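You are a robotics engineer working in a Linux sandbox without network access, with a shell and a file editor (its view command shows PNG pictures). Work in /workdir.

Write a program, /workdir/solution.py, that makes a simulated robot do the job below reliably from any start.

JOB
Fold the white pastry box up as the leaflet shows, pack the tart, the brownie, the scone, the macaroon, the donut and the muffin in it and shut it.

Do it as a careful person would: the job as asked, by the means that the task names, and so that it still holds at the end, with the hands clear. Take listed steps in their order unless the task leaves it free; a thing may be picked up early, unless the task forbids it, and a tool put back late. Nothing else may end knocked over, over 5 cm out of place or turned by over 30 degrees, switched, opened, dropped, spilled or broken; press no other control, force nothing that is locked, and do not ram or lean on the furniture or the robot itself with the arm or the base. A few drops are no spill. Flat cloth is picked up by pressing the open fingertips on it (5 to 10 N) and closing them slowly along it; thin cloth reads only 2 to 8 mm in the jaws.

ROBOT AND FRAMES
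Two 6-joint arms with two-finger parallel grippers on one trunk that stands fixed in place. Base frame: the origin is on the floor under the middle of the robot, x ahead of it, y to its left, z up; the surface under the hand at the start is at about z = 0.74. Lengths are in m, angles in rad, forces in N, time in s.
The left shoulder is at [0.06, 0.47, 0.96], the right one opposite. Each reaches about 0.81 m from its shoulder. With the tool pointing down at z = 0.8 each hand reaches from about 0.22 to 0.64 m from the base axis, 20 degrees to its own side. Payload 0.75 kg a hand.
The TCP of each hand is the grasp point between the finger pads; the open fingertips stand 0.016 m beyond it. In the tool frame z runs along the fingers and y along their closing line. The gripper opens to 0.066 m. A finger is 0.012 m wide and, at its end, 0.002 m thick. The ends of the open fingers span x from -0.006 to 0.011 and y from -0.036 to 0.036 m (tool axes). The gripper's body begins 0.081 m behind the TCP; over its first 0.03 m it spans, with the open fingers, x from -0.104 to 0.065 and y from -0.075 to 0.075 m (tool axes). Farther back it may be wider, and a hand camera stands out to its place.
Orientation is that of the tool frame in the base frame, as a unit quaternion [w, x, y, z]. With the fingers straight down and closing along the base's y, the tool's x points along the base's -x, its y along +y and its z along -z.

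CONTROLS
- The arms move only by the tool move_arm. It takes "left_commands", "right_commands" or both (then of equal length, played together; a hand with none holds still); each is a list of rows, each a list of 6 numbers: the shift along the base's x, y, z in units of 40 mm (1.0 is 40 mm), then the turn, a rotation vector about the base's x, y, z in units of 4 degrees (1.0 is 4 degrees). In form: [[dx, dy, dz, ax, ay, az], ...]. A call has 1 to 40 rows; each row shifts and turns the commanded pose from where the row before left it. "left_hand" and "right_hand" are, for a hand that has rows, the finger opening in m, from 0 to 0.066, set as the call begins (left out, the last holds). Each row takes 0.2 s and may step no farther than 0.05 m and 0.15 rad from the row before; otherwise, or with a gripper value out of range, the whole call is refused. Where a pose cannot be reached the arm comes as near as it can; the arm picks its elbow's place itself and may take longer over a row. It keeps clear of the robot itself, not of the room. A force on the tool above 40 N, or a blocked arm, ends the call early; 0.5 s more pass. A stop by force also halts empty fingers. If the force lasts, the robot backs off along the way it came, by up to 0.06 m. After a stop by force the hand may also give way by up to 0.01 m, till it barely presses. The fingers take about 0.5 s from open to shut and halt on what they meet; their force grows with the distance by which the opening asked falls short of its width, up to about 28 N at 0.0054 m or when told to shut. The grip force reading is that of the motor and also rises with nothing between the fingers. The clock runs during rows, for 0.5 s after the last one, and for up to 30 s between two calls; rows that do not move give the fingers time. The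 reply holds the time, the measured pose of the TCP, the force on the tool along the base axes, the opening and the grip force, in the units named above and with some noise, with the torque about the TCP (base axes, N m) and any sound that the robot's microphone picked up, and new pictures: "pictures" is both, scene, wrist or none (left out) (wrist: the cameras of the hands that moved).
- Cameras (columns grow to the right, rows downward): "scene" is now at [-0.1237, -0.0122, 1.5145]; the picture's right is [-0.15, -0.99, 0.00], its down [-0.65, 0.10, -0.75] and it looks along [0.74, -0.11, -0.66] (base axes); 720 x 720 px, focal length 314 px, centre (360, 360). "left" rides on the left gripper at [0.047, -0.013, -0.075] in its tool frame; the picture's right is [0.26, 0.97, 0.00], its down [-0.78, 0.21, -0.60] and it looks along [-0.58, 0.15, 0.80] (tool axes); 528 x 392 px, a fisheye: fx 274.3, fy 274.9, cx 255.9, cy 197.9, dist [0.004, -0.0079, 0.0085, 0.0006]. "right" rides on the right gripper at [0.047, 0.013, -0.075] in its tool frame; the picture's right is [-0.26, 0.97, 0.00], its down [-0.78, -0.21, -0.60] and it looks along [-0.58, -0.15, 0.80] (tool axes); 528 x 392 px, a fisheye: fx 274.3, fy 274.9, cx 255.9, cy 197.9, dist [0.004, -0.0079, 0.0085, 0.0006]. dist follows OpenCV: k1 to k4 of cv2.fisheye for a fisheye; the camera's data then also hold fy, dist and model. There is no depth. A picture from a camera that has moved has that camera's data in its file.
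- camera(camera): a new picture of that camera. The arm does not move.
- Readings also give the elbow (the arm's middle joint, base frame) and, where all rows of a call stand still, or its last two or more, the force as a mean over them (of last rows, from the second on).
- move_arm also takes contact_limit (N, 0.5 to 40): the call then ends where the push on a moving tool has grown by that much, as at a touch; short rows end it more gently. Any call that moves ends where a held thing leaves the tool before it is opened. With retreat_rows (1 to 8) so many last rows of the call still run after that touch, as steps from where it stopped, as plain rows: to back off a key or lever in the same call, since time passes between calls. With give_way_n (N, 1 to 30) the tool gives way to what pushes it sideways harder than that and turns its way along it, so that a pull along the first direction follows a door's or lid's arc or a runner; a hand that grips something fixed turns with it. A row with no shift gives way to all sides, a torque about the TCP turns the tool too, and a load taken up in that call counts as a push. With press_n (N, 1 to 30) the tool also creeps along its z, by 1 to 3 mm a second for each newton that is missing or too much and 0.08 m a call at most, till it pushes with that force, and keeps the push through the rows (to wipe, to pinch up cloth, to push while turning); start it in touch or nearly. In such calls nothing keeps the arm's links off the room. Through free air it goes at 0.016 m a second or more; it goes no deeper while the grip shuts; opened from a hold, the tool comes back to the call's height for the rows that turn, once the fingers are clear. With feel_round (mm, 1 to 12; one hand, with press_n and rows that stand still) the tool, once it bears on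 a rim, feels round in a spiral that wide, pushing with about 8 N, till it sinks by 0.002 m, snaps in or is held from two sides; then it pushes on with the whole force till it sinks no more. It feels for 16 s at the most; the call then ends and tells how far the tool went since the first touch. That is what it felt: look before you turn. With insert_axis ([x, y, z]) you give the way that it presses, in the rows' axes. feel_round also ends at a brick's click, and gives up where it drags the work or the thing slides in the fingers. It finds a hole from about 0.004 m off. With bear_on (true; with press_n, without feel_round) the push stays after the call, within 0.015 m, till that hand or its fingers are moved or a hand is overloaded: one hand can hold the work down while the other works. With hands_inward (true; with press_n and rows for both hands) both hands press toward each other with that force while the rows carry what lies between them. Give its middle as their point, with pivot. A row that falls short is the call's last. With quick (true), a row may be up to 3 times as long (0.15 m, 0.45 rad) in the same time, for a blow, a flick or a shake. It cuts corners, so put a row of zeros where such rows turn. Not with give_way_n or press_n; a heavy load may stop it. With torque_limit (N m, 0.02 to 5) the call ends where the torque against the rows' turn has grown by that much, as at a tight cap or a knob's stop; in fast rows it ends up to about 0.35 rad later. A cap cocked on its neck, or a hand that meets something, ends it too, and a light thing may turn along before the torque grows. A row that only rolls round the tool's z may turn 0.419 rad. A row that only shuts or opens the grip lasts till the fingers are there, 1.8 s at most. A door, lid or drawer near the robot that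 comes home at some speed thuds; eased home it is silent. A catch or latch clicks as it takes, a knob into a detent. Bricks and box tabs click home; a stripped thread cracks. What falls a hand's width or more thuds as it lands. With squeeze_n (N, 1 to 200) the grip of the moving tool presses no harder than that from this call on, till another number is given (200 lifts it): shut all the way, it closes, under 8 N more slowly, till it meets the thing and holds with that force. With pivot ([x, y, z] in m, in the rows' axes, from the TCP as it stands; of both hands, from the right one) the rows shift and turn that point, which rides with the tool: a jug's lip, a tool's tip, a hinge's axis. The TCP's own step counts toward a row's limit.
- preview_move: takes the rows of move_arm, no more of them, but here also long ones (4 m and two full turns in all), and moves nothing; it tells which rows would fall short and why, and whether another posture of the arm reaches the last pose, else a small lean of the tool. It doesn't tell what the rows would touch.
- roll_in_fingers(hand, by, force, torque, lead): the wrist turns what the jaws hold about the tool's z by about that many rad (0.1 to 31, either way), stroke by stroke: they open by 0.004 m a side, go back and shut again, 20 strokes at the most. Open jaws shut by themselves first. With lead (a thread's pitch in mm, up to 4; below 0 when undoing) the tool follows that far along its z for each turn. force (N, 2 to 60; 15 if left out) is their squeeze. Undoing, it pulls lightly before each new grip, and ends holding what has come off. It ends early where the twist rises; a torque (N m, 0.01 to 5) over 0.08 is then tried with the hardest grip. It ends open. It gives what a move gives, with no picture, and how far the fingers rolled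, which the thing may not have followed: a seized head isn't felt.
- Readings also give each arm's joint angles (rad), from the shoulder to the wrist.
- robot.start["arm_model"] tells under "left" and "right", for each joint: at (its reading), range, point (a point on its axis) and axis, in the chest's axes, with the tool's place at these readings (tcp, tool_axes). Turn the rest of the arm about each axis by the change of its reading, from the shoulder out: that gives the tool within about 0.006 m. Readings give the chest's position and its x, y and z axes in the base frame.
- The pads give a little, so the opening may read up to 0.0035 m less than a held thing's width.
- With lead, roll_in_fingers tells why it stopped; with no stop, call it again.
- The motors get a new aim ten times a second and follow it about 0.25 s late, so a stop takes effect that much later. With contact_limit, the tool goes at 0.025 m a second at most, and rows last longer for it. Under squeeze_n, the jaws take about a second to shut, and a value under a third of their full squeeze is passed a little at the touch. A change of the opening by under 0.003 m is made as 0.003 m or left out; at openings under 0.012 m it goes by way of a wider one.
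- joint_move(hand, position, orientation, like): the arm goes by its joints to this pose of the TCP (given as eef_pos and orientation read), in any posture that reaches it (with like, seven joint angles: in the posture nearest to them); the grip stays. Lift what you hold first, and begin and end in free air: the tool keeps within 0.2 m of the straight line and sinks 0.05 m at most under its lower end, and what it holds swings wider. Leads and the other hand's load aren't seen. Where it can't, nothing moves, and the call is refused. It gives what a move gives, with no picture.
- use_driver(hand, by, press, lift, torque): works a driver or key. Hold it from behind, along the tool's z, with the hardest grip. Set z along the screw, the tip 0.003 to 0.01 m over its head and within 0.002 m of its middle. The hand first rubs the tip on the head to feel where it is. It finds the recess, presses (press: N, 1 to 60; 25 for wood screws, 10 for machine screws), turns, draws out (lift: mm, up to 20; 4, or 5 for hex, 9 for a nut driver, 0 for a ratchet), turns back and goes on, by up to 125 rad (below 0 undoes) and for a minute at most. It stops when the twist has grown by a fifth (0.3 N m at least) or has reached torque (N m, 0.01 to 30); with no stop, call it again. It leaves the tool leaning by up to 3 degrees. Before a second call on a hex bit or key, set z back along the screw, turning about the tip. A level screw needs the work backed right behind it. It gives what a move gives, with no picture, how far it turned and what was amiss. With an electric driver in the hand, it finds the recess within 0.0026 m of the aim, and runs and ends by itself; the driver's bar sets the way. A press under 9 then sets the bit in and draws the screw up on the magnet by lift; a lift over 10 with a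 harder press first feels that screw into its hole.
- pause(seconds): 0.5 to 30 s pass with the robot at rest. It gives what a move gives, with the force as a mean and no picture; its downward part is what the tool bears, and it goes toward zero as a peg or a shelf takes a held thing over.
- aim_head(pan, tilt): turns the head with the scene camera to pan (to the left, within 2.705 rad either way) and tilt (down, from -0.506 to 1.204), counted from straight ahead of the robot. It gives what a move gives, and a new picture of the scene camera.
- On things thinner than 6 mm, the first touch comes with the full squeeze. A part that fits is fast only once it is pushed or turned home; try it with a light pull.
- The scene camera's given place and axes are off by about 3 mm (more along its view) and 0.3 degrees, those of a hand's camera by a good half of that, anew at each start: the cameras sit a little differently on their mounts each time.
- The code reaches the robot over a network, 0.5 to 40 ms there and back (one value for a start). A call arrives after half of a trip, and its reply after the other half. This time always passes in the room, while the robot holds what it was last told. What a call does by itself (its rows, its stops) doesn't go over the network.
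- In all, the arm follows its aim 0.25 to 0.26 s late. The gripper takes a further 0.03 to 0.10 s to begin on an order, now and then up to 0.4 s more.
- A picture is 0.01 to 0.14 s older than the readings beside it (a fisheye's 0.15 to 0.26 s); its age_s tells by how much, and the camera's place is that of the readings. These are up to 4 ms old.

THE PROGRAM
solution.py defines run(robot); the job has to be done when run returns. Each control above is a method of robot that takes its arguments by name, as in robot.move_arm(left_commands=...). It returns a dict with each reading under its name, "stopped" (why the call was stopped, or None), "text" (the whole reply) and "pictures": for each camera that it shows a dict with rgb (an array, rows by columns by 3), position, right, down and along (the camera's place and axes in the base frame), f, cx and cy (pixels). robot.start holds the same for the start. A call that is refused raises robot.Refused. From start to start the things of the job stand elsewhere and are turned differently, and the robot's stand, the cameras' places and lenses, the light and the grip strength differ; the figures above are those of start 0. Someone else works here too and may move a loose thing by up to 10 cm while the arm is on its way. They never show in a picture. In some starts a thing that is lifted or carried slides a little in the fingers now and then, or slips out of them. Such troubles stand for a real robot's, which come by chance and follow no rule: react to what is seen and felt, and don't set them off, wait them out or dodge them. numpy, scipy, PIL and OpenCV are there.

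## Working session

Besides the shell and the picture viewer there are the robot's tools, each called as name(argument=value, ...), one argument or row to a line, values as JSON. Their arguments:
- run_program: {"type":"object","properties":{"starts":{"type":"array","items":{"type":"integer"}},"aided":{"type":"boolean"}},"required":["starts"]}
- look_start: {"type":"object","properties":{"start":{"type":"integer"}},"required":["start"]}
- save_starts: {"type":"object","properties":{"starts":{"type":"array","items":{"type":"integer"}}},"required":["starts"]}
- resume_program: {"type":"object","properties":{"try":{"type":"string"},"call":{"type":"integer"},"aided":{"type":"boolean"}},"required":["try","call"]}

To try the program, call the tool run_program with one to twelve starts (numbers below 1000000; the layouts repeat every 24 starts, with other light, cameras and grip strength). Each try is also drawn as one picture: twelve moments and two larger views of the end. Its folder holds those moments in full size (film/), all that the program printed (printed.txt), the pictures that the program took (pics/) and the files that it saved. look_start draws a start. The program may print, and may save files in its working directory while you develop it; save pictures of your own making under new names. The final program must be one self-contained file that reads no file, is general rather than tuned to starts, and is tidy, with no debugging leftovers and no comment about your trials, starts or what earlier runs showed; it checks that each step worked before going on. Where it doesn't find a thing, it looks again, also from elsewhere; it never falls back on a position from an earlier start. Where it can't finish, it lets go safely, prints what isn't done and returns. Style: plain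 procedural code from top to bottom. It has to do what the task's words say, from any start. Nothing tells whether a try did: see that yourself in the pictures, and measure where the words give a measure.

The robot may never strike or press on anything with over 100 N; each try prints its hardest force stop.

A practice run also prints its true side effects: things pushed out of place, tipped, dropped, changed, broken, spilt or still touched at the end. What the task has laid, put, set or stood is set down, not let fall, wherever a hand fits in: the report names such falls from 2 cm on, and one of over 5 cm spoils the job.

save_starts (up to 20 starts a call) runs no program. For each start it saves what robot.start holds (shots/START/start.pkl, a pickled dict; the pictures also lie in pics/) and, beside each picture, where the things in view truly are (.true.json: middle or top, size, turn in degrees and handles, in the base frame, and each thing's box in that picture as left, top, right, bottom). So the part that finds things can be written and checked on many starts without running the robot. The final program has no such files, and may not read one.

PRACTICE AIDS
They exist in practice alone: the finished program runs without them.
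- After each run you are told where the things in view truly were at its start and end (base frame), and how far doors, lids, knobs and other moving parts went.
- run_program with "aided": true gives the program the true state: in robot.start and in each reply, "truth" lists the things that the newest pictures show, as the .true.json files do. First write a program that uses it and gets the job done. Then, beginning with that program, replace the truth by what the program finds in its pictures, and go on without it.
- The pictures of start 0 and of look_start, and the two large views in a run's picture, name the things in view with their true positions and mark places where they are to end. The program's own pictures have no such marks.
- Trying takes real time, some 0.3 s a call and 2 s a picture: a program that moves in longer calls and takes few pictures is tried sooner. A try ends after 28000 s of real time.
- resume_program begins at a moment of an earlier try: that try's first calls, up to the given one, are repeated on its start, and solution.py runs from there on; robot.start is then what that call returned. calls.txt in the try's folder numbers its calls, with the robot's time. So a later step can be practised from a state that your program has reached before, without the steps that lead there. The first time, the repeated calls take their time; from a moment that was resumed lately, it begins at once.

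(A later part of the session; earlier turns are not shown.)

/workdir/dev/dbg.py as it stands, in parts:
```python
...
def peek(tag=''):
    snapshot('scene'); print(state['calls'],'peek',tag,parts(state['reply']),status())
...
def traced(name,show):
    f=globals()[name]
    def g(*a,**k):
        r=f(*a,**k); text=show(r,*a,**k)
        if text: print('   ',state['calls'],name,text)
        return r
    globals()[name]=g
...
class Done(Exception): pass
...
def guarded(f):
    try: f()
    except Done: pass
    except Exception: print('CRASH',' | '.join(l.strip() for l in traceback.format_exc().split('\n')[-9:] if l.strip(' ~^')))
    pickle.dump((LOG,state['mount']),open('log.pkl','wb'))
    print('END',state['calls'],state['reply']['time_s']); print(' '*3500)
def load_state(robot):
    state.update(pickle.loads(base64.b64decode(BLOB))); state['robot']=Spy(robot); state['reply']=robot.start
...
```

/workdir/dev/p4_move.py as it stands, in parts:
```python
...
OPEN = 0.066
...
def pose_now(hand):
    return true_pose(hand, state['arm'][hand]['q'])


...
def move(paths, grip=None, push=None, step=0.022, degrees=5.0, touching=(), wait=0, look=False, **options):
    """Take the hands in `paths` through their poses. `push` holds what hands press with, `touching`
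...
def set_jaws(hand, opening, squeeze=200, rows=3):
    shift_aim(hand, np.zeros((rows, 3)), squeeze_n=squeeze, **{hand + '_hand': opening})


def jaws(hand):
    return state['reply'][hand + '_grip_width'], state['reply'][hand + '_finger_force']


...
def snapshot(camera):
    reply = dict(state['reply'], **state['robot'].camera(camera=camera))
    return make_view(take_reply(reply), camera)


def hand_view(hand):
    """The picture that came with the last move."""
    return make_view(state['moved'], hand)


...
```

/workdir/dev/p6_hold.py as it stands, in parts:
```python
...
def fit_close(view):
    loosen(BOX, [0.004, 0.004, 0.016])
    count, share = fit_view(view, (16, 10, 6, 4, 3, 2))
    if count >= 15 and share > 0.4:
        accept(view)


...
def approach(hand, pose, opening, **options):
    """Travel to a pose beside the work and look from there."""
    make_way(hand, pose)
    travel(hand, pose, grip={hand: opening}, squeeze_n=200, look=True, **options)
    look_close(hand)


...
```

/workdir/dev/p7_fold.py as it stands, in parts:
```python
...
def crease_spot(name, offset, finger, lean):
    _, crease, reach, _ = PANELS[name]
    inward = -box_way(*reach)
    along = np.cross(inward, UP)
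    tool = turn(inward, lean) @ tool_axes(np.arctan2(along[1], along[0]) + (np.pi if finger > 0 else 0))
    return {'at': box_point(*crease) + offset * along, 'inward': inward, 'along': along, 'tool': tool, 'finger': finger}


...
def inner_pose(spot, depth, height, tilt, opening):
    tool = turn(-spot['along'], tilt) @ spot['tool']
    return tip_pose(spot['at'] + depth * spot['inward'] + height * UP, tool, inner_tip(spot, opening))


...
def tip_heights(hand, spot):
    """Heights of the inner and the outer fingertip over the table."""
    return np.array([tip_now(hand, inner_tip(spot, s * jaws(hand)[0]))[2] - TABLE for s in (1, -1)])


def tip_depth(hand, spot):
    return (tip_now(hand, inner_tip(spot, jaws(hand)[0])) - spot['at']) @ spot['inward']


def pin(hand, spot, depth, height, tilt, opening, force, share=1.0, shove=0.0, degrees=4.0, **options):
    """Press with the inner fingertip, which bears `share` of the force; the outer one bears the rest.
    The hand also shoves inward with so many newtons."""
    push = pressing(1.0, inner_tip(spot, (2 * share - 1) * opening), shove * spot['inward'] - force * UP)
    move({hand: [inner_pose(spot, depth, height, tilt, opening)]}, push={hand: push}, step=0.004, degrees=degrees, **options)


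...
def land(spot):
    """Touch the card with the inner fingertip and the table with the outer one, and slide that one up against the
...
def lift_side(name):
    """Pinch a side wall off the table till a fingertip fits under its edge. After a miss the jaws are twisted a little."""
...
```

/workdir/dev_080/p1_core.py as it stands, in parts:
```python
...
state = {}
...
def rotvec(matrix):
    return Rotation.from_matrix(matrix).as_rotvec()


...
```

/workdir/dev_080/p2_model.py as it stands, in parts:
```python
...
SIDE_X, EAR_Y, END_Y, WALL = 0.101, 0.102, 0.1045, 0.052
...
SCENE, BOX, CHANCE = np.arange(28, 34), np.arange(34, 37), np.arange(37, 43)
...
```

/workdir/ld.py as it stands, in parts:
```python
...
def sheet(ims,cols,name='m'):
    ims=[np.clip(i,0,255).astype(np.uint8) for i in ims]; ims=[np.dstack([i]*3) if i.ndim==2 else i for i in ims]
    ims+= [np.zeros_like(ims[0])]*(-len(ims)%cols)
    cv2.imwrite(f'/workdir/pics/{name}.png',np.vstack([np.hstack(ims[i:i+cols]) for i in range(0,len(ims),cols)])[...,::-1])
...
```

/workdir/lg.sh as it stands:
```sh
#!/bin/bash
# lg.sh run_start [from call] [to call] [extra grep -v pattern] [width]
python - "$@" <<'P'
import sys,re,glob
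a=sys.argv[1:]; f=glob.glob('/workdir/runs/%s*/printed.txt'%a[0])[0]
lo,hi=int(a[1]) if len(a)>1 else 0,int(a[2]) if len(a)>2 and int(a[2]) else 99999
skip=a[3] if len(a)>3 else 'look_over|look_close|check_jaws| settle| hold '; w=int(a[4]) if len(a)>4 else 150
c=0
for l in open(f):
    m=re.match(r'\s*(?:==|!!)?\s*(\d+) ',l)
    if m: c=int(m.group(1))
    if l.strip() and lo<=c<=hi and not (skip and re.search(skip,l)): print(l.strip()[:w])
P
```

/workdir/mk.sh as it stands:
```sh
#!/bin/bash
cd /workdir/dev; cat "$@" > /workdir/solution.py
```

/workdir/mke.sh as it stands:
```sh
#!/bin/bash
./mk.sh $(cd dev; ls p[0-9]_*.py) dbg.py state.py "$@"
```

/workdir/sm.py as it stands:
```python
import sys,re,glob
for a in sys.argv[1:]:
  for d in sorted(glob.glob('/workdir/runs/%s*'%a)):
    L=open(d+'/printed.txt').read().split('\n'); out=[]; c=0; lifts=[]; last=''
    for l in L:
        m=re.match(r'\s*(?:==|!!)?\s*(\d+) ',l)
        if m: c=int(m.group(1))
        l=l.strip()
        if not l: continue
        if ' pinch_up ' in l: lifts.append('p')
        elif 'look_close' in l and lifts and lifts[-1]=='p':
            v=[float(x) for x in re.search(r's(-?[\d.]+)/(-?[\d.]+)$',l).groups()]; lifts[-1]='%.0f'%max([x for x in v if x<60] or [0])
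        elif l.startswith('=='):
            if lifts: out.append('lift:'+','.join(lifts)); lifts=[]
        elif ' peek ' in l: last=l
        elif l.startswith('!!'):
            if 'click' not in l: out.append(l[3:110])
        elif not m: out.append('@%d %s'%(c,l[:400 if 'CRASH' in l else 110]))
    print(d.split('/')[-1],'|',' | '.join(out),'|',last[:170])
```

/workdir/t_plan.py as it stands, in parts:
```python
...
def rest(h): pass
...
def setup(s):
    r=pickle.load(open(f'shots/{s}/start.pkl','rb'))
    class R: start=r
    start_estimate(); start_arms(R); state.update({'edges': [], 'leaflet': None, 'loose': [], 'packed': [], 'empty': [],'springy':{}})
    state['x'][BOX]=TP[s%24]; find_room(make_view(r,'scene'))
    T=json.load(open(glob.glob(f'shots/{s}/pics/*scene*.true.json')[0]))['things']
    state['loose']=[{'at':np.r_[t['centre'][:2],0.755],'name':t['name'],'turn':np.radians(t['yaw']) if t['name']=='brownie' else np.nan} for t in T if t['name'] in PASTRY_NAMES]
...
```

```bash
cd /workdir; python sm.py 091; ./lg.sh 091_start1 0 140 'look_over' 170
```

```text
091_start1 | @116 folding up a side wall: the side wall stays on the table | @211 folding up a side wall: the side wall stays on the table | @289 folding up a side wall: the side wall stays on the table | @368 folding up a side wall: the side wall stays on the table | @368 Not done: folding up a side wall, and all that follows it. | @368 END 370 628.2 | 37 peek cpu 2  box(466,175,1.5) err(-5.9,-6.1,-0.2)
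091_start16 | @124 folding up a side wall: the side wall stays on the table | @208 folding up a side wall: the side wall stays on the table | @302 folding up a side wall: the side wall stays on the table | @399 folding up a side wall: the side wall stays on the table | @399 Not done: folding up a side wall, and all that follows it. | @399 END 401 723.1 | 46 peek cpu 4  box(441,195,-31.0) err(2.6,-6.4,-0.0)
091_start22 | lift:0,2,1,3,14 | lift:0,13 | 370 ['stopped in row 2 (right hand): the held thing left the tool; the commanded pose is now the measured o | @606 The box is folded, packed and shut. | @606 END 608 1234.3 | 606 peek cpu 4 B=88 T=87 F=90 I=93 fl=87 L=93 w-=98 s+=90 s-=90 box(394,22,-7.3)
091_start7 | @111 folding up a side wall: the side wall stays on the table | @202 folding up a side wall: the side wall stays on the table | @277 folding up a side wall: the side wall stays on the table | @366 folding up a side wall: the side wall stays on the table | @366 Not done: folding up a side wall, and all that follows it. | @366 END 368 688.2 | 36 peek cpu 2  box(447,100,-3.3) err(-2.6,4.2,0.8)
== 0 t=0 finding the box ()
20 peek cpu 4  box(383,148,-1.3) err(-5.4,-5.3,-0.2)
== 20 t=39 choosing a side wall ()
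23 see_pastries muf(640,-181)e(-4,-2)0.82
24 see_pastries mac(506,-282)e(-13,-1)0.67
24 find_pastries tar(346,-338)e(-18,-3)0.90 bro(424,-239)e(-13,-3)0.89 sco(361,-116)e(-11,-1)0.80 don(523,-146)e(-7,-1)0.77 muf(640,-181)e(-4,-2)0.82 mac(506,-282)e(-13,-
24 easier_side side-
25 peek cpu 2  box(383,148,-1.3) err(-5.2,-5.5,-0.3)
== 25 t=50 making room for a side wall ()
27 find_pastries tar(346,-338)e(-18,-3)0.90 bro(424,-239)e(-13,-3)0.88 sco(361,-116)e(-11,-1)0.80 don(520,-146)e(-10,-1)0.77 muf(634,-182)e(-10,-3)0.72 mac(505,-278)e(-14
32 hold left [1.6 1.4]
36 move_box [467.5 180.   -1.3]
37 peek cpu 2  box(466,175,1.5) err(-5.9,-6.1,-0.2)
== 37 t=71 folding up a side wall ('side-',)
37 settle [ 0. -1.  0.]
39 look_close left box(466,178,1.7) err(-5.5,-3.1,0.0) s0.0/0.0
51 pinch_up felt 13 true
52 look_close left box(466,176,1.7) err(-5.3,-5.9,-0.2) s0.0/0.4
52 settle [ 0. -1.  0.]
65 pinch_up felt 12 true
66 look_close left box(476,180,3.0) err(-5.1,-4.5,-0.0) s0.0/0.4
66 settle [ 0. -1.  0.]
77 pinch_up felt 0 true
78 look_close left box(477,183,3.1) err(-5.5,-4.5,-0.2) s0.0/-0.1
78 settle [ 0. -1.  0.]
91 pinch_up felt 0 true
92 look_close left box(480,184,3.8) err(-4.9,-4.9,-0.2) s0.0/0.7
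92 settle [ 0. -1.  0.]
103 pinch_up felt 0 true
104 look_close left box(479,184,4.0) err(-5.0,-5.3,-0.2) s0.0/0.6
104 settle [ 0. -1.  0.]
115 pinch_up felt 0 true
116 look_close left box(477,184,3.9) err(-4.8,-5.5,-0.3) s0.0/0.2
folding up a side wall: the side wall stays on the table
118 settle [ 0. -1.  0.]
120 look_close left box(477,187,4.3) err(-5.1,-2.2,0.1) s0.0/0.3
131 pinch_up felt 0 true
132 look_close left box(476,186,4.0) err(-4.4,-4.3,-0.2) s0.0/0.0
132 settle [ 0. -1.  0.]
```

```bash
cd /workdir && cat dev/e30.py; cat dev/e32.py | head -40; ./lg.sh 091_start7 20 110 'look_over|find_pas' 150;  ./lg.sh 091_start16 20 110 'look_over|find_pas' 150
```

```text
def rep(hand,spot):
    h=tip_heights(hand,spot)*1000; w,f=jaws(hand); R=pose_now(hand)[1]
    return 'D%.1f z%.1f/%.1f w%.1f f%.0f Fz%.0f Fi%.0f'%(tip_depth(hand,spot)*1000,h[0],h[1],w*1000,f,state['reply'][hand+'_ft_force'][2],np.dot(state['reply'][hand+'_ft_force'],spot['inward']))
traced('pin',lambda r,hand,spot,depth,height,tilt,*a,**k:(state.__setitem__('spot',spot),'d%.1f t%.1f -> '%(depth*1000,tilt)+rep(hand,spot))[1])
traced('shift_aim',lambda r,hand,*a,**k:rep(hand,state['spot']) if 'spot' in state else '')
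traced('pinch_up',lambda r,*a:'%.0f %s'%(r,parts(state['reply'])))
def run(robot):
    def go():
        load_state(robot)
        try: lift_side('side+')
        except Mishap as m: print(m)
    guarded(go)
def trial(name,finger,lean,twist):
    spot=lift_spot(name,0.0,finger,lean,twist)
    move({'left':[inner_pose(spot,0.008,0.018,0,OPEN)]},look=True); look_close('left')
    spot=lift_spot(name,0.0,finger,lean,twist)
    touch=land(spot)
    tilt, depth = -np.degrees((touch[0] - touch[1]) / OPEN) - 0.2, tip_depth('left', spot)
    for _ in range(3):
        pin('left', spot, depth, touch[0], tilt, OPEN, 22, share=0.6, degrees=1, wait=1)
        error = np.diff(tip_heights('left', spot) - touch)[0]
        if -0.0006 < error < 0.0003: break
        tilt -= np.degrees(error / OPEN)
    shift_aim('left', np.outer([1, 1, 0, 0, 0], 0.001 * spot['inward']), squeeze_n=8, left_hand=WALL - 0.004)
    R=pose_now('left')[1]; e=np.degrees(rotvec(R@spot['tool'].T))
    depth=tip_depth('left', spot); out='L%d Y%d touch %.1f/%.1f real lean %.1f yaw %.1f w%.1f:'%(lean,twist,*(touch*1000),e@spot['inward']+lean,e[2]+twist,jaws('left')[0]*1000)
    for tilt in (0.5,2.5,4.5,6,7.5):
        pin('left', spot, depth + 0.001, touch[0], tilt, jaws('left')[0], 22)
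        if jaws('left')[1]<1.5 or jaws('left')[0]<0.05: out+=' lost'; break
        out+=' %.1f'%np.degrees(np.arcsin((tip_heights('left', spot)[1] - touch[1]) / WALL))
    e=np.degrees(rotvec(pose_now('left')[1]@spot['tool'].T)); out+=' | lean %.1f yaw %.1f'%(e@spot['inward']+lean,e[2]+twist)
    print('TRIAL',out)
    set_jaws('left',OPEN)
    move({'left': [inner_pose(spot, 0.008, 0.018, 0, OPEN)]},touching=('left',))
def run(robot):
    def go():
        load_state(robot); rest('right')
        approach('left',inner_pose(crease_spot('side+',0.0,1,0),0.008,0.018,0,OPEN),OPEN)
        for l,y in ((0,0),(-3,0),(3,0),(0,-3),(0,3),(-6,0),(6,0)): trial('side+',1,l,y)
    guarded(go)
20 peek cpu 3  box(424,100,-4.3) err(-2.2,4.1,1.0)
== 20 t=39 choosing a side wall ()
23 see_pastries mac(279,-91)e(-7,77)0.62sq
23 easier_side side-
24 peek cpu 2  box(424,99,-4.3) err(-2.5,3.8,0.9)
== 24 t=48 making room for a side wall ()
31 hold left [0.7 0.8]
35 move_box [442.5 100.   -4.3]
36 peek cpu 2  box(447,100,-3.3) err(-2.6,4.2,0.8)
== 36 t=67 folding up a side wall ('side-',)
36 settle [ 0. -1.  0.]
38 look_close left box(447,101,-2.8) err(-2.7,5.1,1.2) s0.0/0.0
49 pinch_up felt 0 true
50 look_close left box(450,103,-2.5) err(-3.5,4.7,0.8) s0.0/0.1
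50 settle [ 0. -1.  0.]
61 pinch_up felt 0 true
62 look_close left box(451,105,-2.2) err(-3.0,5.5,1.0) s0.0/-0.5
62 settle [ 0. -1.  0.]
73 pinch_up felt 0 true
74 look_close left box(450,104,-2.1) err(-2.6,4.3,1.0) s0.0/-0.5
74 settle [ 0. -1.  0.]
85 pinch_up felt 0 true
86 look_close left box(455,108,-1.2) err(-3.4,5.6,0.9) s0.0/-0.2
86 settle [ 0. -1.  0.]
98 pinch_up felt 0 true
99 look_close left box(462,110,-0.3) err(-3.0,5.1,0.8) s0.0/-0.4
99 settle [-0. -1.  0.]
110 pinch_up felt 0 true
20 peek cpu 4  box(432,146,-29.9) err(2.5,-5.9,-0.0)
== 20 t=39 choosing a side wall ()
22 easier_side side-
23 peek cpu 2  box(431,146,-29.9) err(2.4,-6.1,-0.0)
== 23 t=44 making room for a side wall ()
25 see_pastries bro(418,-45)e(2,-4)0.90sq
28 check_jaws right 39.7/4
29 check_jaws right 39.0/5
31 check_jaws right 39.0/4
34 see_pastries bro(458,-244)e(1,-4)0.90sq
41 hold left [1.3 1.1]
45 move_box [442.5 200.  -29.9]
46 peek cpu 4  box(441,195,-31.0) err(2.6,-6.4,-0.0)
== 46 t=87 folding up a side wall ('side-',)
46 settle [ 0. -1.  0.]
48 look_close left box(441,196,-31.2) err(2.4,-5.2,-0.3) s0.0/0.0
59 pinch_up felt 0 true
60 look_close left box(447,194,-29.9) err(1.8,-5.8,-0.1) s0.0/0.3
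60 settle [ 0. -1.  0.]
72 pinch_up felt 0 true
73 look_close left box(459,192,-28.4) err(2.8,-5.8,-0.2) s0.0/0.6
73 settle [ 0. -1.  0.]
85 pinch_up felt 0 true
86 look_close left box(462,193,-27.5) err(2.3,-4.9,-0.2) s0.0/0.6
86 settle [ 0. -1.  0.]
97 pinch_up felt 0 true
98 look_close left box(467,193,-26.8) err(3.0,-5.1,-0.2) s0.0/0.8
98 settle [ 0. -1.  0.]
```

```bash
cd /workdir && cat > dev/e33.py <<'EOF'
def rep(hand,spot):
    h=tip_heights(hand,spot)*1000; w,f=jaws(hand); R=pose_now(hand)[1]; e=np.degrees(rotvec(R@spot['tool'].T))
    return 'D%.1f z%.1f/%.1f w%.1f f%.1f Fz%.0f Fi%.0f lean%.1f yaw%.1f'%(tip_depth(hand,spot)*1000,h[0],h[1],w*1000,f,state['reply'][hand+'_ft_force'][2],np.dot(state['reply'][hand+'_ft_force'],spot['inward']),e@spot['inward'],e[2])
traced('pin',lambda r,hand,spot,depth,height,tilt,*a,**k:(state.__setitem__('spot',spot),'d%.1f t%.1f -> '%(depth*1000,tilt)+rep(hand,spot))[1])
traced('shift_aim',lambda r,hand,*a,**k:rep(hand,state['spot']) if 'spot' in state else '')
_pinch=pinch_up
def pinch_up(*a):
    r=_pinch(*a); state['n']=state.get('n',0)+1
    if state['n']>=2: raise Done()
    return r
_sa=shift_aim
def shift_aim(hand,*a,**k):
    _sa(hand,*a,**k); snapshot('left')
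def run(robot):
    def go():
        load_state(robot)
        try: lift_side('side-')
        except Mishap as m: print(m)
    guarded(go)
EOF
./st.sh 091_start7 36; ./mke.sh e33.py; cat st.sh
```

```text
/workdir/runs/091_start7/state_36.pkl
#!/bin/bash
# st.sh run_dir call -> dev/state.py
python - "$1" "$2" <<'P'
import sys,base64,glob
f=glob.glob(f'/workdir/runs/{sys.argv[1]}*/state_{sys.argv[2]}.pkl')[0]
open('/workdir/dev/state.py','w').write('BLOB=%r\n'%base64.b64encode(open(f,'rb').read()).decode())
print(f)
P
```

resume_program(
  try="091_start7",
  call=36,
  aided=true,
)

```text
start 7: the program ran to its end; ended at 120 s after 27 calls; force stops 0; side effects: none; picture: runs/092_start7/film.png
truly, at the start (base frame, m): white pastry box middle [0.426, 0.095, 0.741], turned -5.0 degrees; tart middle [0.454, -0.398, 0.751], turned -61.0 degrees; white pastry box inside top [0.426, 0.097, 0.742], turned -5.0 degrees; brownie middle [0.325, -0.221, 0.751], turned 100.0 degrees; scone middle [0.457, -0.19, 0.753], turned -80.0 degrees; macaroon middle [0.295, -0.107, 0.755], turned -159.0 degrees; donut middle [0.595, -0.226, 0.75], turned 79.0 degrees; muffin middle [0.516, -0.289, 0.755], turned -63.0 degrees; white pastry box left side middle [0.3, 0.107, 0.741], turned to 0.0 degrees (shut 90.0, open 0.0); white pastry box left front ear middle [0.288, -0.024, 0.741], turned to 0.0 degrees (shut 90.0, open 0.0); white pastry box front wall middle [0.415, -0.035, 0.741], turned to -0.0 degrees (shut 90.0, open 0.0); white pastry box wall top middle [0.412, -0.063, 0.741], turned to -0.0 degrees (shut 90.0, open 0.0); white pastry box inner wall middle [0.409, -0.091, 0.741], turned to -0.0 degrees (shut 90.0, open 0.0); white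 pastry box left back ear middle [0.312, 0.236, 0.741], turned to 0.0 degrees (shut 90.0, open 0.0); white pastry box back wall middle [0.438, 0.226, 0.741], turned to -0.0 degrees (shut 90.0, open 0.0); white pastry box right side middle [0.553, 0.084, 0.741], turned to -0.0 degrees (shut 90.0, open 0.0)
truly, at the end (base frame, m): white pastry box middle [0.457, 0.102, 0.741], turned -3.0 degrees; tart middle [0.454, -0.398, 0.751], turned -61.0 degrees; white pastry box inside top [0.457, 0.103, 0.742], turned -3.0 degrees; brownie middle [0.325, -0.221, 0.751], turned 100.0 degrees; scone middle [0.457, -0.19, 0.753], turned -80.0 degrees; macaroon middle [0.286, -0.171, 0.754], turned -166.0 degrees; donut middle [0.595, -0.226, 0.75], turned 79.0 degrees; muffin middle [0.516, -0.289, 0.755], turned -63.0 degrees; white pastry box left side middle [0.33, 0.109, 0.741], turned to 0.1 degrees (shut 90.0, open 0.0); white pastry box left front ear middle [0.323, -0.022, 0.741], turned to 0.0 degrees (shut 90.0, open 0.0); white pastry box left back ear middle [0.337, 0.239, 0.741], turned to 0.0 degrees (shut 90.0, open 0.0); white pastry box front wall middle [0.45, -0.029, 0.741], turned to 0.0 degrees (shut 90.0, open 0.0); white pastry box back wall middle [0.464, 0.232, 0.741], turned to 0.0 degrees (shut 90.0, open 0.0); white pastry box wall top middle [0.448, -0.057, 0.741], turned to -0.0 degrees (shut 90.0, open 0.0); white pastry box inner wall middle [0.447, -0.085, 0.741], turned to -0.0 degrees (shut 90.0, open 0.0); white pastry box right side middle [0.584, 0.095, 0.741], turned to 0.0 degrees (shut 90.0, open 0.0)
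truly, parts that move: white pastry box left side turns from 90 (shut) to 0 (open) degrees: 0 at the start, 0 to 0.8 on the way, 0.1 at the end; white pastry box left front ear turns from 90 (shut) to 0 (open) degrees: 0 at the start, 0 to 0 on the way, 0 at the end; white pastry box front wall turns from 90 (shut) to 0 (open) degrees: -0 at the start, -0 to -0 on the way, 0 at the end; white pastry box wall top turns from 90 (shut) to 0 (open) degrees: -0 at the start, -0 to -0 on the way, -0 at the end; white pastry box inner wall turns from 90 (shut) to 0 (open) degrees: -0 at the start, -0 to -0 on the way, -0 at the end; white pastry box left back ear turns from 90 (shut) to 0 (open) degrees: 0 at the start, 0 to 0 on the way, 0 at the end; white pastry box back wall turns from 90 (shut) to 0 (open) degrees: -0 at the start, -0 to -0 on the way, 0 at the end; white pastry box right side turns from 90 (shut) to 0 (open) degrees: -0 at the start, -0 to -0 on the way, 0 at the end
```

```bash
cd /workdir && ./lg.sh 092_start7 0 200 'look_over' 150; ls runs/092_start7/pics; python - <<'EOF'
exec(open('/workdir/ld.py').read())
fs=sorted(glob.glob('/workdir/runs/092_start7/pics/*left.png'))
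ims=[cv2.resize(cv2.imread(f)[110:330,130:430,::-1],None,fx=2.4,fy=2.4,interpolation=cv2.INTER_CUBIC) for f in fs[-4:]]
sheet(ims,2)
EOF
```

```text
36 settle [ 0. -1.  0.]
38 look_close left box(447,101,-3.0) err(-2.5,5.3,1.1) s0.0/0.0
40 pin d8.0 t2.0 -> D5.7 z1.2/3.8 w65.9 f0.2 Fz12 Fi0 lean-0.1 yaw-0.1
42 pin d8.0 t-4.5 -> D5.8 z4.4/-0.8 w65.9 f0.2 Fz13 Fi3 lean0.1 yaw0.1
43 pin d16.0 t-4.5 -> D13.1 z4.2/-0.5 w65.9 f0.1 Fz4 Fi-9 lean0.1 yaw-0.5
44 pin d16.0 t-4.5 -> D22.7 z5.5/-0.5 w65.9 f0.1 Fz7 Fi-7 lean0.1 yaw-0.2
45 pin d22.7 t-1.9 -> D22.7 z1.3/-0.9 w65.1 f0.0 Fz16 Fi2 lean0.0 yaw0.6
46 shift_aim D20.8 z1.2/-0.4 w62.8 f2.7 Fz17 Fi-4 lean0.1 yaw0.7
48 pin d21.8 t8.0 -> D15.5 z1.1/8.1 w48.0 f0.0 Fz16 Fi0 lean0.2 yaw0.3
50 pinch_up felt 0 true
51 look_close left box(452,104,-2.4) err(-3.1,4.4,1.0) s0.0/0.3
51 settle [ 0. -1.  0.]
53 pin d8.0 t2.0 -> D6.8 z1.2/3.5 w65.1 f0.0 Fz11 Fi-2 lean0.1 yaw-0.1
55 pin d8.0 t-4.5 -> D8.2 z4.7/-0.6 w65.9 f0.4 Fz18 Fi0 lean0.2 yaw-0.2
56 pin d16.0 t-4.5 -> D13.7 z4.3/-0.7 w65.9 f0.9 Fz9 Fi-11 lean0.3 yaw-0.7
57 pin d16.0 t-4.5 -> D20.4 z5.3/-0.6 w65.9 f0.8 Fz9 Fi-9 lean0.2 yaw-0.5
58 pin d20.4 t-1.8 -> D20.1 z1.3/-0.9 w64.7 f0.0 Fz16 Fi3 lean-0.3 yaw0.5
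59 shift_aim D18.8 z0.9/-0.7 w63.2 f4.5 Fz17 Fi-4 lean-0.1 yaw0.2
61 pin d19.8 t8.0 -> D12.8 z1.2/8.0 w47.6 f0.6 Fz17 Fi2 lean-0.1 yaw-0.2
63 pinch_up felt 0 true
END 63 120.0
047_scene.json
047_scene.png
048_left.json
048_left.png
049_scene.json
049_scene.png
060_left.json
060_left.png
064_left.json
064_left.png
065_scene.json
065_scene.png
076_left.json
076_left.png
080_left.json
080_left.png
```

View /workdir/pics/m.png

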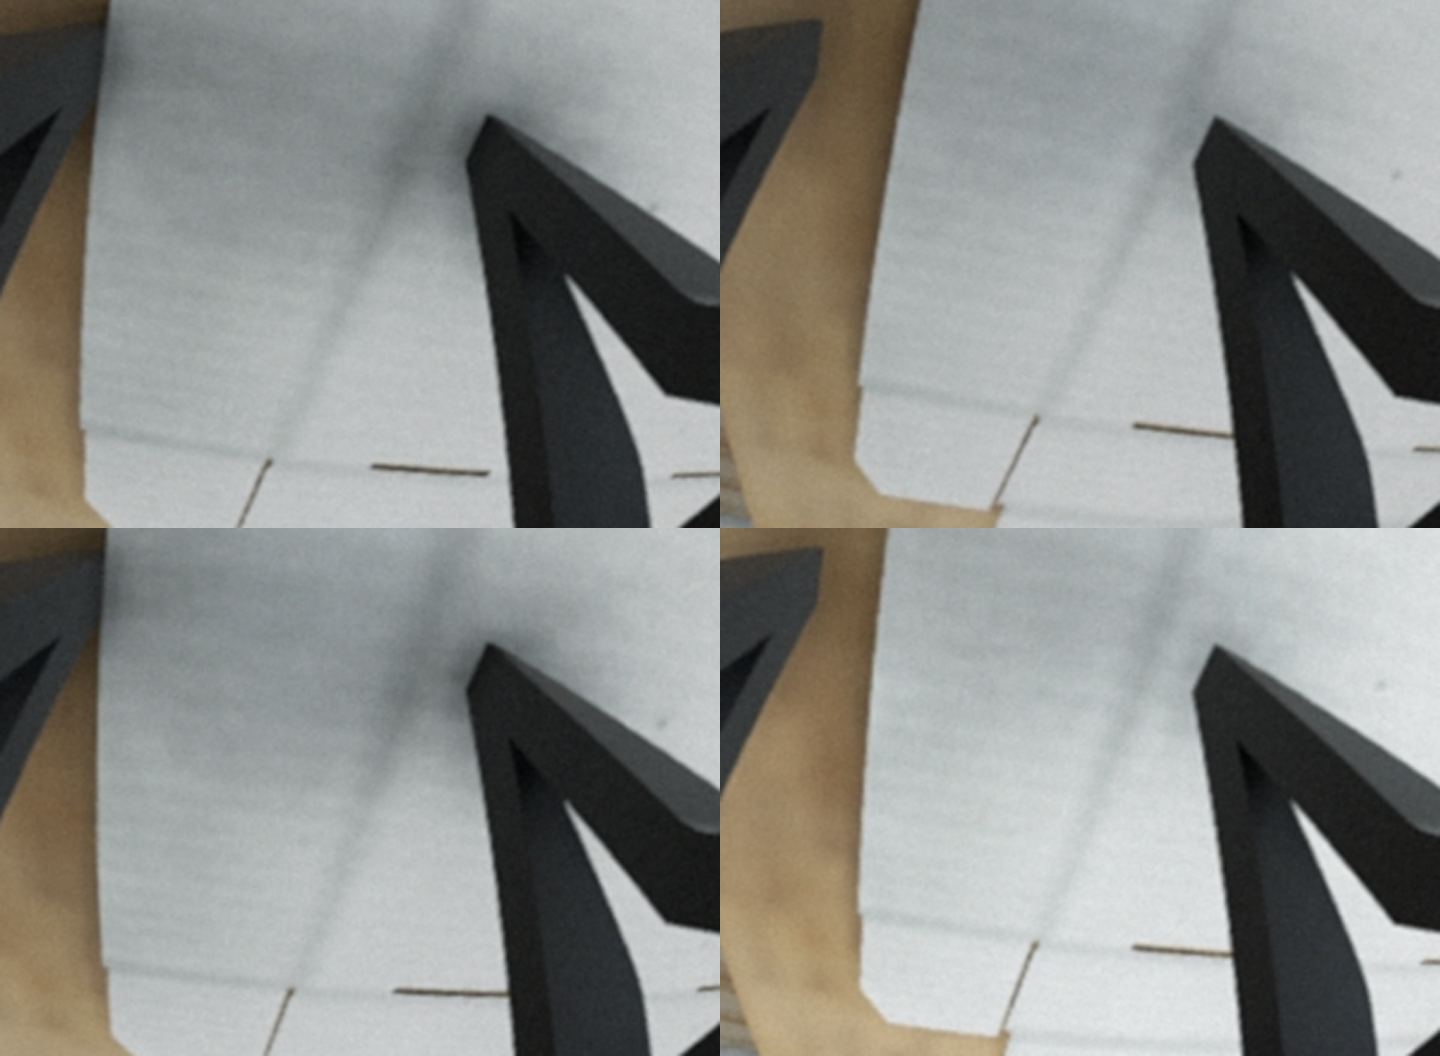

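```bash
cd /workdir && for i in 1 2 3 4 5 6 7 8 9; do echo "--- e$i"; grep -n "def \|#" dev/e$i.py | head -8; done; ls runs | tr '\n' ' '; ls *.md *.txt 2>/dev/null
```

```text
--- e1
1:def run(robot):
--- e2
1:def run(robot):
--- e3
1:def run(robot):
11:    def send(d,w=(0,0,0),n=1):
--- e4
1:def run(robot):
--- e5
1:def run(robot):
--- e6
1:def run(robot):
8:    def go(tag,rows,**k):
--- e7
1:def run(robot):
12:        def show(tag,pt): say(tag+str(heights(h)[::2]),h,pt)
--- e8
1:def run(robot):
--- e9
1:def scoop(hand,crease,inward,width,avoid,end=172):
9:    def rep(t):
24:def run(robot):
003_start1 004_start23 005_start19 006_start5 007_start18 007_start5 008_start5 009_start5 010_start5 011_start5 012_start5 013_start5 014_start5 015_start5 016_start29 017_start4 018_start5 019_start5 020_start5 021_start5 022_start5 023_start5 024_start5 025_start5 026_start5 027_start5 028_start5 029_start5 030_start5 031_start5 032_start5 033_start5 034_start5 035_start5 036_start5 037_start5 038_start5 039_start5 040_start5 041_start5 042_start5 043_start5 044_start5 045_start5 046_start5 047_start18 047_start4 047_start5 048_start5 049_start19 049_start5 050_start5 051_start5 052_start5 053_start5 054_start5 055_start5 056_start5 057_start5 058_start5 059_start5 060_start5 061_start5 062_start5 063_start5 064_start5 065_start5 066_start5 067_start5 068_start5 069_start5 070_start5 071_start5 072_start5 073_start5 075_start0 075_start14 075_start16 075_start17 075_start2 075_start20 075_start23 075_start7 076_start5 077_start0 077_start1 077_start3 077_start5 078_start3 079_start3 080_start3 081_start0 081_start1 081_start3 081_start5 082_start0 082_start1 082_start3 082_start5 083_start1 084_start0 085_start0 086_start0 087_start0 088_start0 089_start0 090_start0 091_start1 091_start16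 091_start22 091_start7 092_start7 NOTES.md
o1.txt
o2.txt
```

```bash
cd /workdir && python - <<'EOF'
exec(open('/workdir/ld.py').read())
ims=[cv2.imread('/workdir/runs/091_start7/'+sorted(glob.glob('/workdir/runs/091_start7/film/*'))[k].split('091_start7/')[1])[...,::-1] for k in (3,)]
print([i.shape for i in ims], sorted(glob.glob('/workdir/runs/091_start7/film/*')))
sheet(ims,1)
EOF
```

```text
[(400, 640, 3)] ['/workdir/runs/091_start7/film/00_0s.png', '/workdir/runs/091_start7/film/01_43s.png', '/workdir/runs/091_start7/film/02_101s.png', '/workdir/runs/091_start7/film/03_153s.png', '/workdir/runs/091_start7/film/04_263s.png', '/workdir/runs/091_start7/film/05_358s.png', '/workdir/runs/091_start7/film/06_401s.png', '/workdir/runs/091_start7/film/07_476s.png', '/workdir/runs/091_start7/film/08_559s.png', '/workdir/runs/091_start7/film/09_619s.png', '/workdir/runs/091_start7/film/10_659s.png', '/workdir/runs/091_start7/film/11_688s.png']
```

View /workdir/pics/m.png

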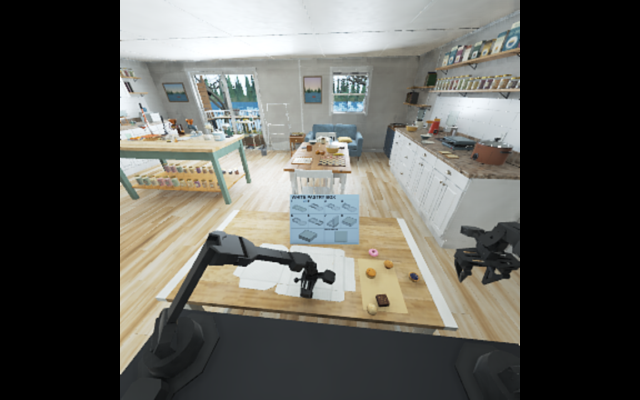

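```bash
cd /workdir; cat > t_edge.py <<'EOF'
import sys
sys.argv=sys.argv[:1]
__name__='x'
exec(open('t_plan.py').read())
for s in range(24):
    setup(s); e=state['edges']; b=state['x'][BOX]
    n,o=e[-1]
    print(s,'box(%.0f,%.0f,%.0f)'%(b[0]*1000,b[1]*1000,np.degrees(b[2])),len(e),'near angle %.0f'%np.degrees(np.arctan2(n[1],n[0])),'x at y=0,.15,.3: ',[round((o-n[1]*y)/n[0]*1000) for y in (0,0.15,0.3)])
EOF
OMP_NUM_THREADS=1 python t_edge.py
```

```text
0 box(470,203,12) 2 near angle 0 x at y=0,.15,.3:  [252, 252, 252]
1 box(389,153,-1) 2 near angle -0 x at y=0,.15,.3:  [251, 251, 251]
2 box(336,240,37) 2 near angle 45 x at y=0,.15,.3:  [211, 61, -89]
3 box(394,227,-14) 2 near angle 0 x at y=0,.15,.3:  [252, 252, 252]
4 box(428,92,12) 2 near angle 0 x at y=0,.15,.3:  [230, 230, 230]
5 box(415,226,-4) 2 near angle 0 x at y=0,.15,.3:  [249, 249, 249]
6 box(446,142,20) 2 near angle 1 x at y=0,.15,.3:  [253, 251, 250]
7 box(426,95,-5) 2 near angle 0 x at y=0,.15,.3:  [253, 252, 250]
8 box(292,146,32) 2 near angle 45 x at y=0,.15,.3:  [214, 64, -86]
9 box(385,83,-27) 1 near angle 90 x at y=0,.15,.3:  [-7303096877582040064, -9752782780561346560, -12202468683540649984]
10 box(393,232,11) 2 near angle 0 x at y=0,.15,.3:  [243, 243, 243]
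11 box(371,166,2) 1 near angle 90 x at y=0,.15,.3:  [-7317764816973018112, -9767450719952324608, -12217136622931628032]
12 box(385,108,6) 2 near angle 0 x at y=0,.15,.3:  [247, 247, 247]
13 box(409,182,-9) 2 near angle 0 x at y=0,.15,.3:  [256, 255, 254]
14 box(391,209,13) 1 near angle 90 x at y=0,.15,.3:  [-6490020341647814656, -8939706244627121152, -11389392147606423552]
15 box(287,179,38) 2 near angle 44 x at y=0,.15,.3:  [225, 78, -70]
16 box(429,152,-30) 2 near angle -0 x at y=0,.15,.3:  [251, 251, 251]
17 box(455,141,-6) 2 near angle 0 x at y=0,.15,.3:  [305, 305, 305]
18 box(449,155,-1) 2 near angle 0 x at y=0,.15,.3:  [295, 295, 295]
19 box(378,148,-0) 2 near angle 0 x at y=0,.15,.3:  [252, 252, 252]
20 box(451,160,-18) 2 near angle 0 x at y=0,.15,.3:  [253, 253, 253]
21 box(404,92,13) 2 near angle 0 x at y=0,.15,.3:  [230, 230, 230]
22 box(496,199,-19) 2 near angle 0 x at y=0,.15,.3:  [302, 302, 302]
23 box(297,200,73) 2 near angle 46 x at y=0,.15,.3:  [219, 66, -86]
```

```bash
cd /workdir && cat > dev/e34.py <<'EOF'
def trial(name,finger,squeeze=4.5,share=0.6,shove=0.0,force=22,lean=0,rate=4,tilts=(1,4,6.5),pre=None,offset=0.0):
    spot=crease_spot(name,offset,finger,lean)
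    move({'left':[inner_pose(spot,0.008,0.018,0,OPEN)]},look=True); fit_close(hand_view('left'))
    spot=crease_spot(name,offset,finger,lean)
    touch=land(spot)
    tilt, depth = -np.degrees((touch[0] - touch[1]) / OPEN) - 0.2, tip_depth('left', spot)
    for _ in range(3):
        pin('left', spot, depth, touch[0], tilt, OPEN, force, share=share, shove=shove, degrees=1, wait=1)
        error = np.diff(tip_heights('left', spot) - touch)[0]
        if -0.0006 < error < 0.0003: break
        tilt -= np.degrees(error / OPEN)
    shift_aim('left', np.outer([1, 1, 0, 0, 0], 0.001 * spot['inward']), squeeze_n=pre or squeeze, left_hand=WALL - 0.004)
    if pre: set_jaws('left',WALL-0.004,squeeze,2)
    out='sq%.1f pre%s sh%.2f shove%.0f F%d L%d r%d touch %.1f/%.1f D%.0f z%.1f/%.1f w%.1f/%.1f:'%(squeeze,pre,share,shove,force,lean,rate,*(touch*1000),depth*1000,*(tip_heights('left', spot)*1000),jaws('left')[0]*1000,jaws('left')[1])
    depth=tip_depth('left', spot)
    for tilt in tilts:
        pin('left', spot, depth + 0.001, touch[0], tilt, jaws('left')[0], force, shove=shove, degrees=rate)
        if jaws('left')[1]<1.5 or jaws('left')[0]<0.05: out+=' LOST(%.0f/%.1f)'%(jaws('left')[0]*1000,jaws('left')[1]); break
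        out+=' %.1f(%.1f/%.1f)'%(np.degrees(np.arcsin((tip_heights('left', spot)[1] - touch[1]) / WALL)),jaws('left')[0]*1000,jaws('left')[1])
    print('TRIAL',out)
    set_jaws('left',OPEN)
    move({'left': [inner_pose(spot, 0.008, 0.018, 0, OPEN)]},touching=('left',))
def scan(robot,name,finger,variants):
    def go():
        load_state(robot); rest('right')
        approach('left',inner_pose(crease_spot(name,0.0,finger,0),0.008,0.018,0,OPEN),OPEN)
        for v in variants: trial(name,finger,**v)
        peek()
    guarded(go)
EOF
cat > dev/e35.py <<'EOF'
def run(robot):
    scan(robot,'side-',-1,[dict(),dict(squeeze=8),dict(squeeze=12),dict(squeeze=8,shove=3),dict(share=0.85),dict(share=0.85,squeeze=8),dict(squeeze=8,share=0.4),dict(squeeze=8,lean=5),dict(squeeze=8,lean=-5),dict(squeeze=8,rate=1)])
EOF
./mke.sh e34.py e35.py
```

```text
(no output)
```

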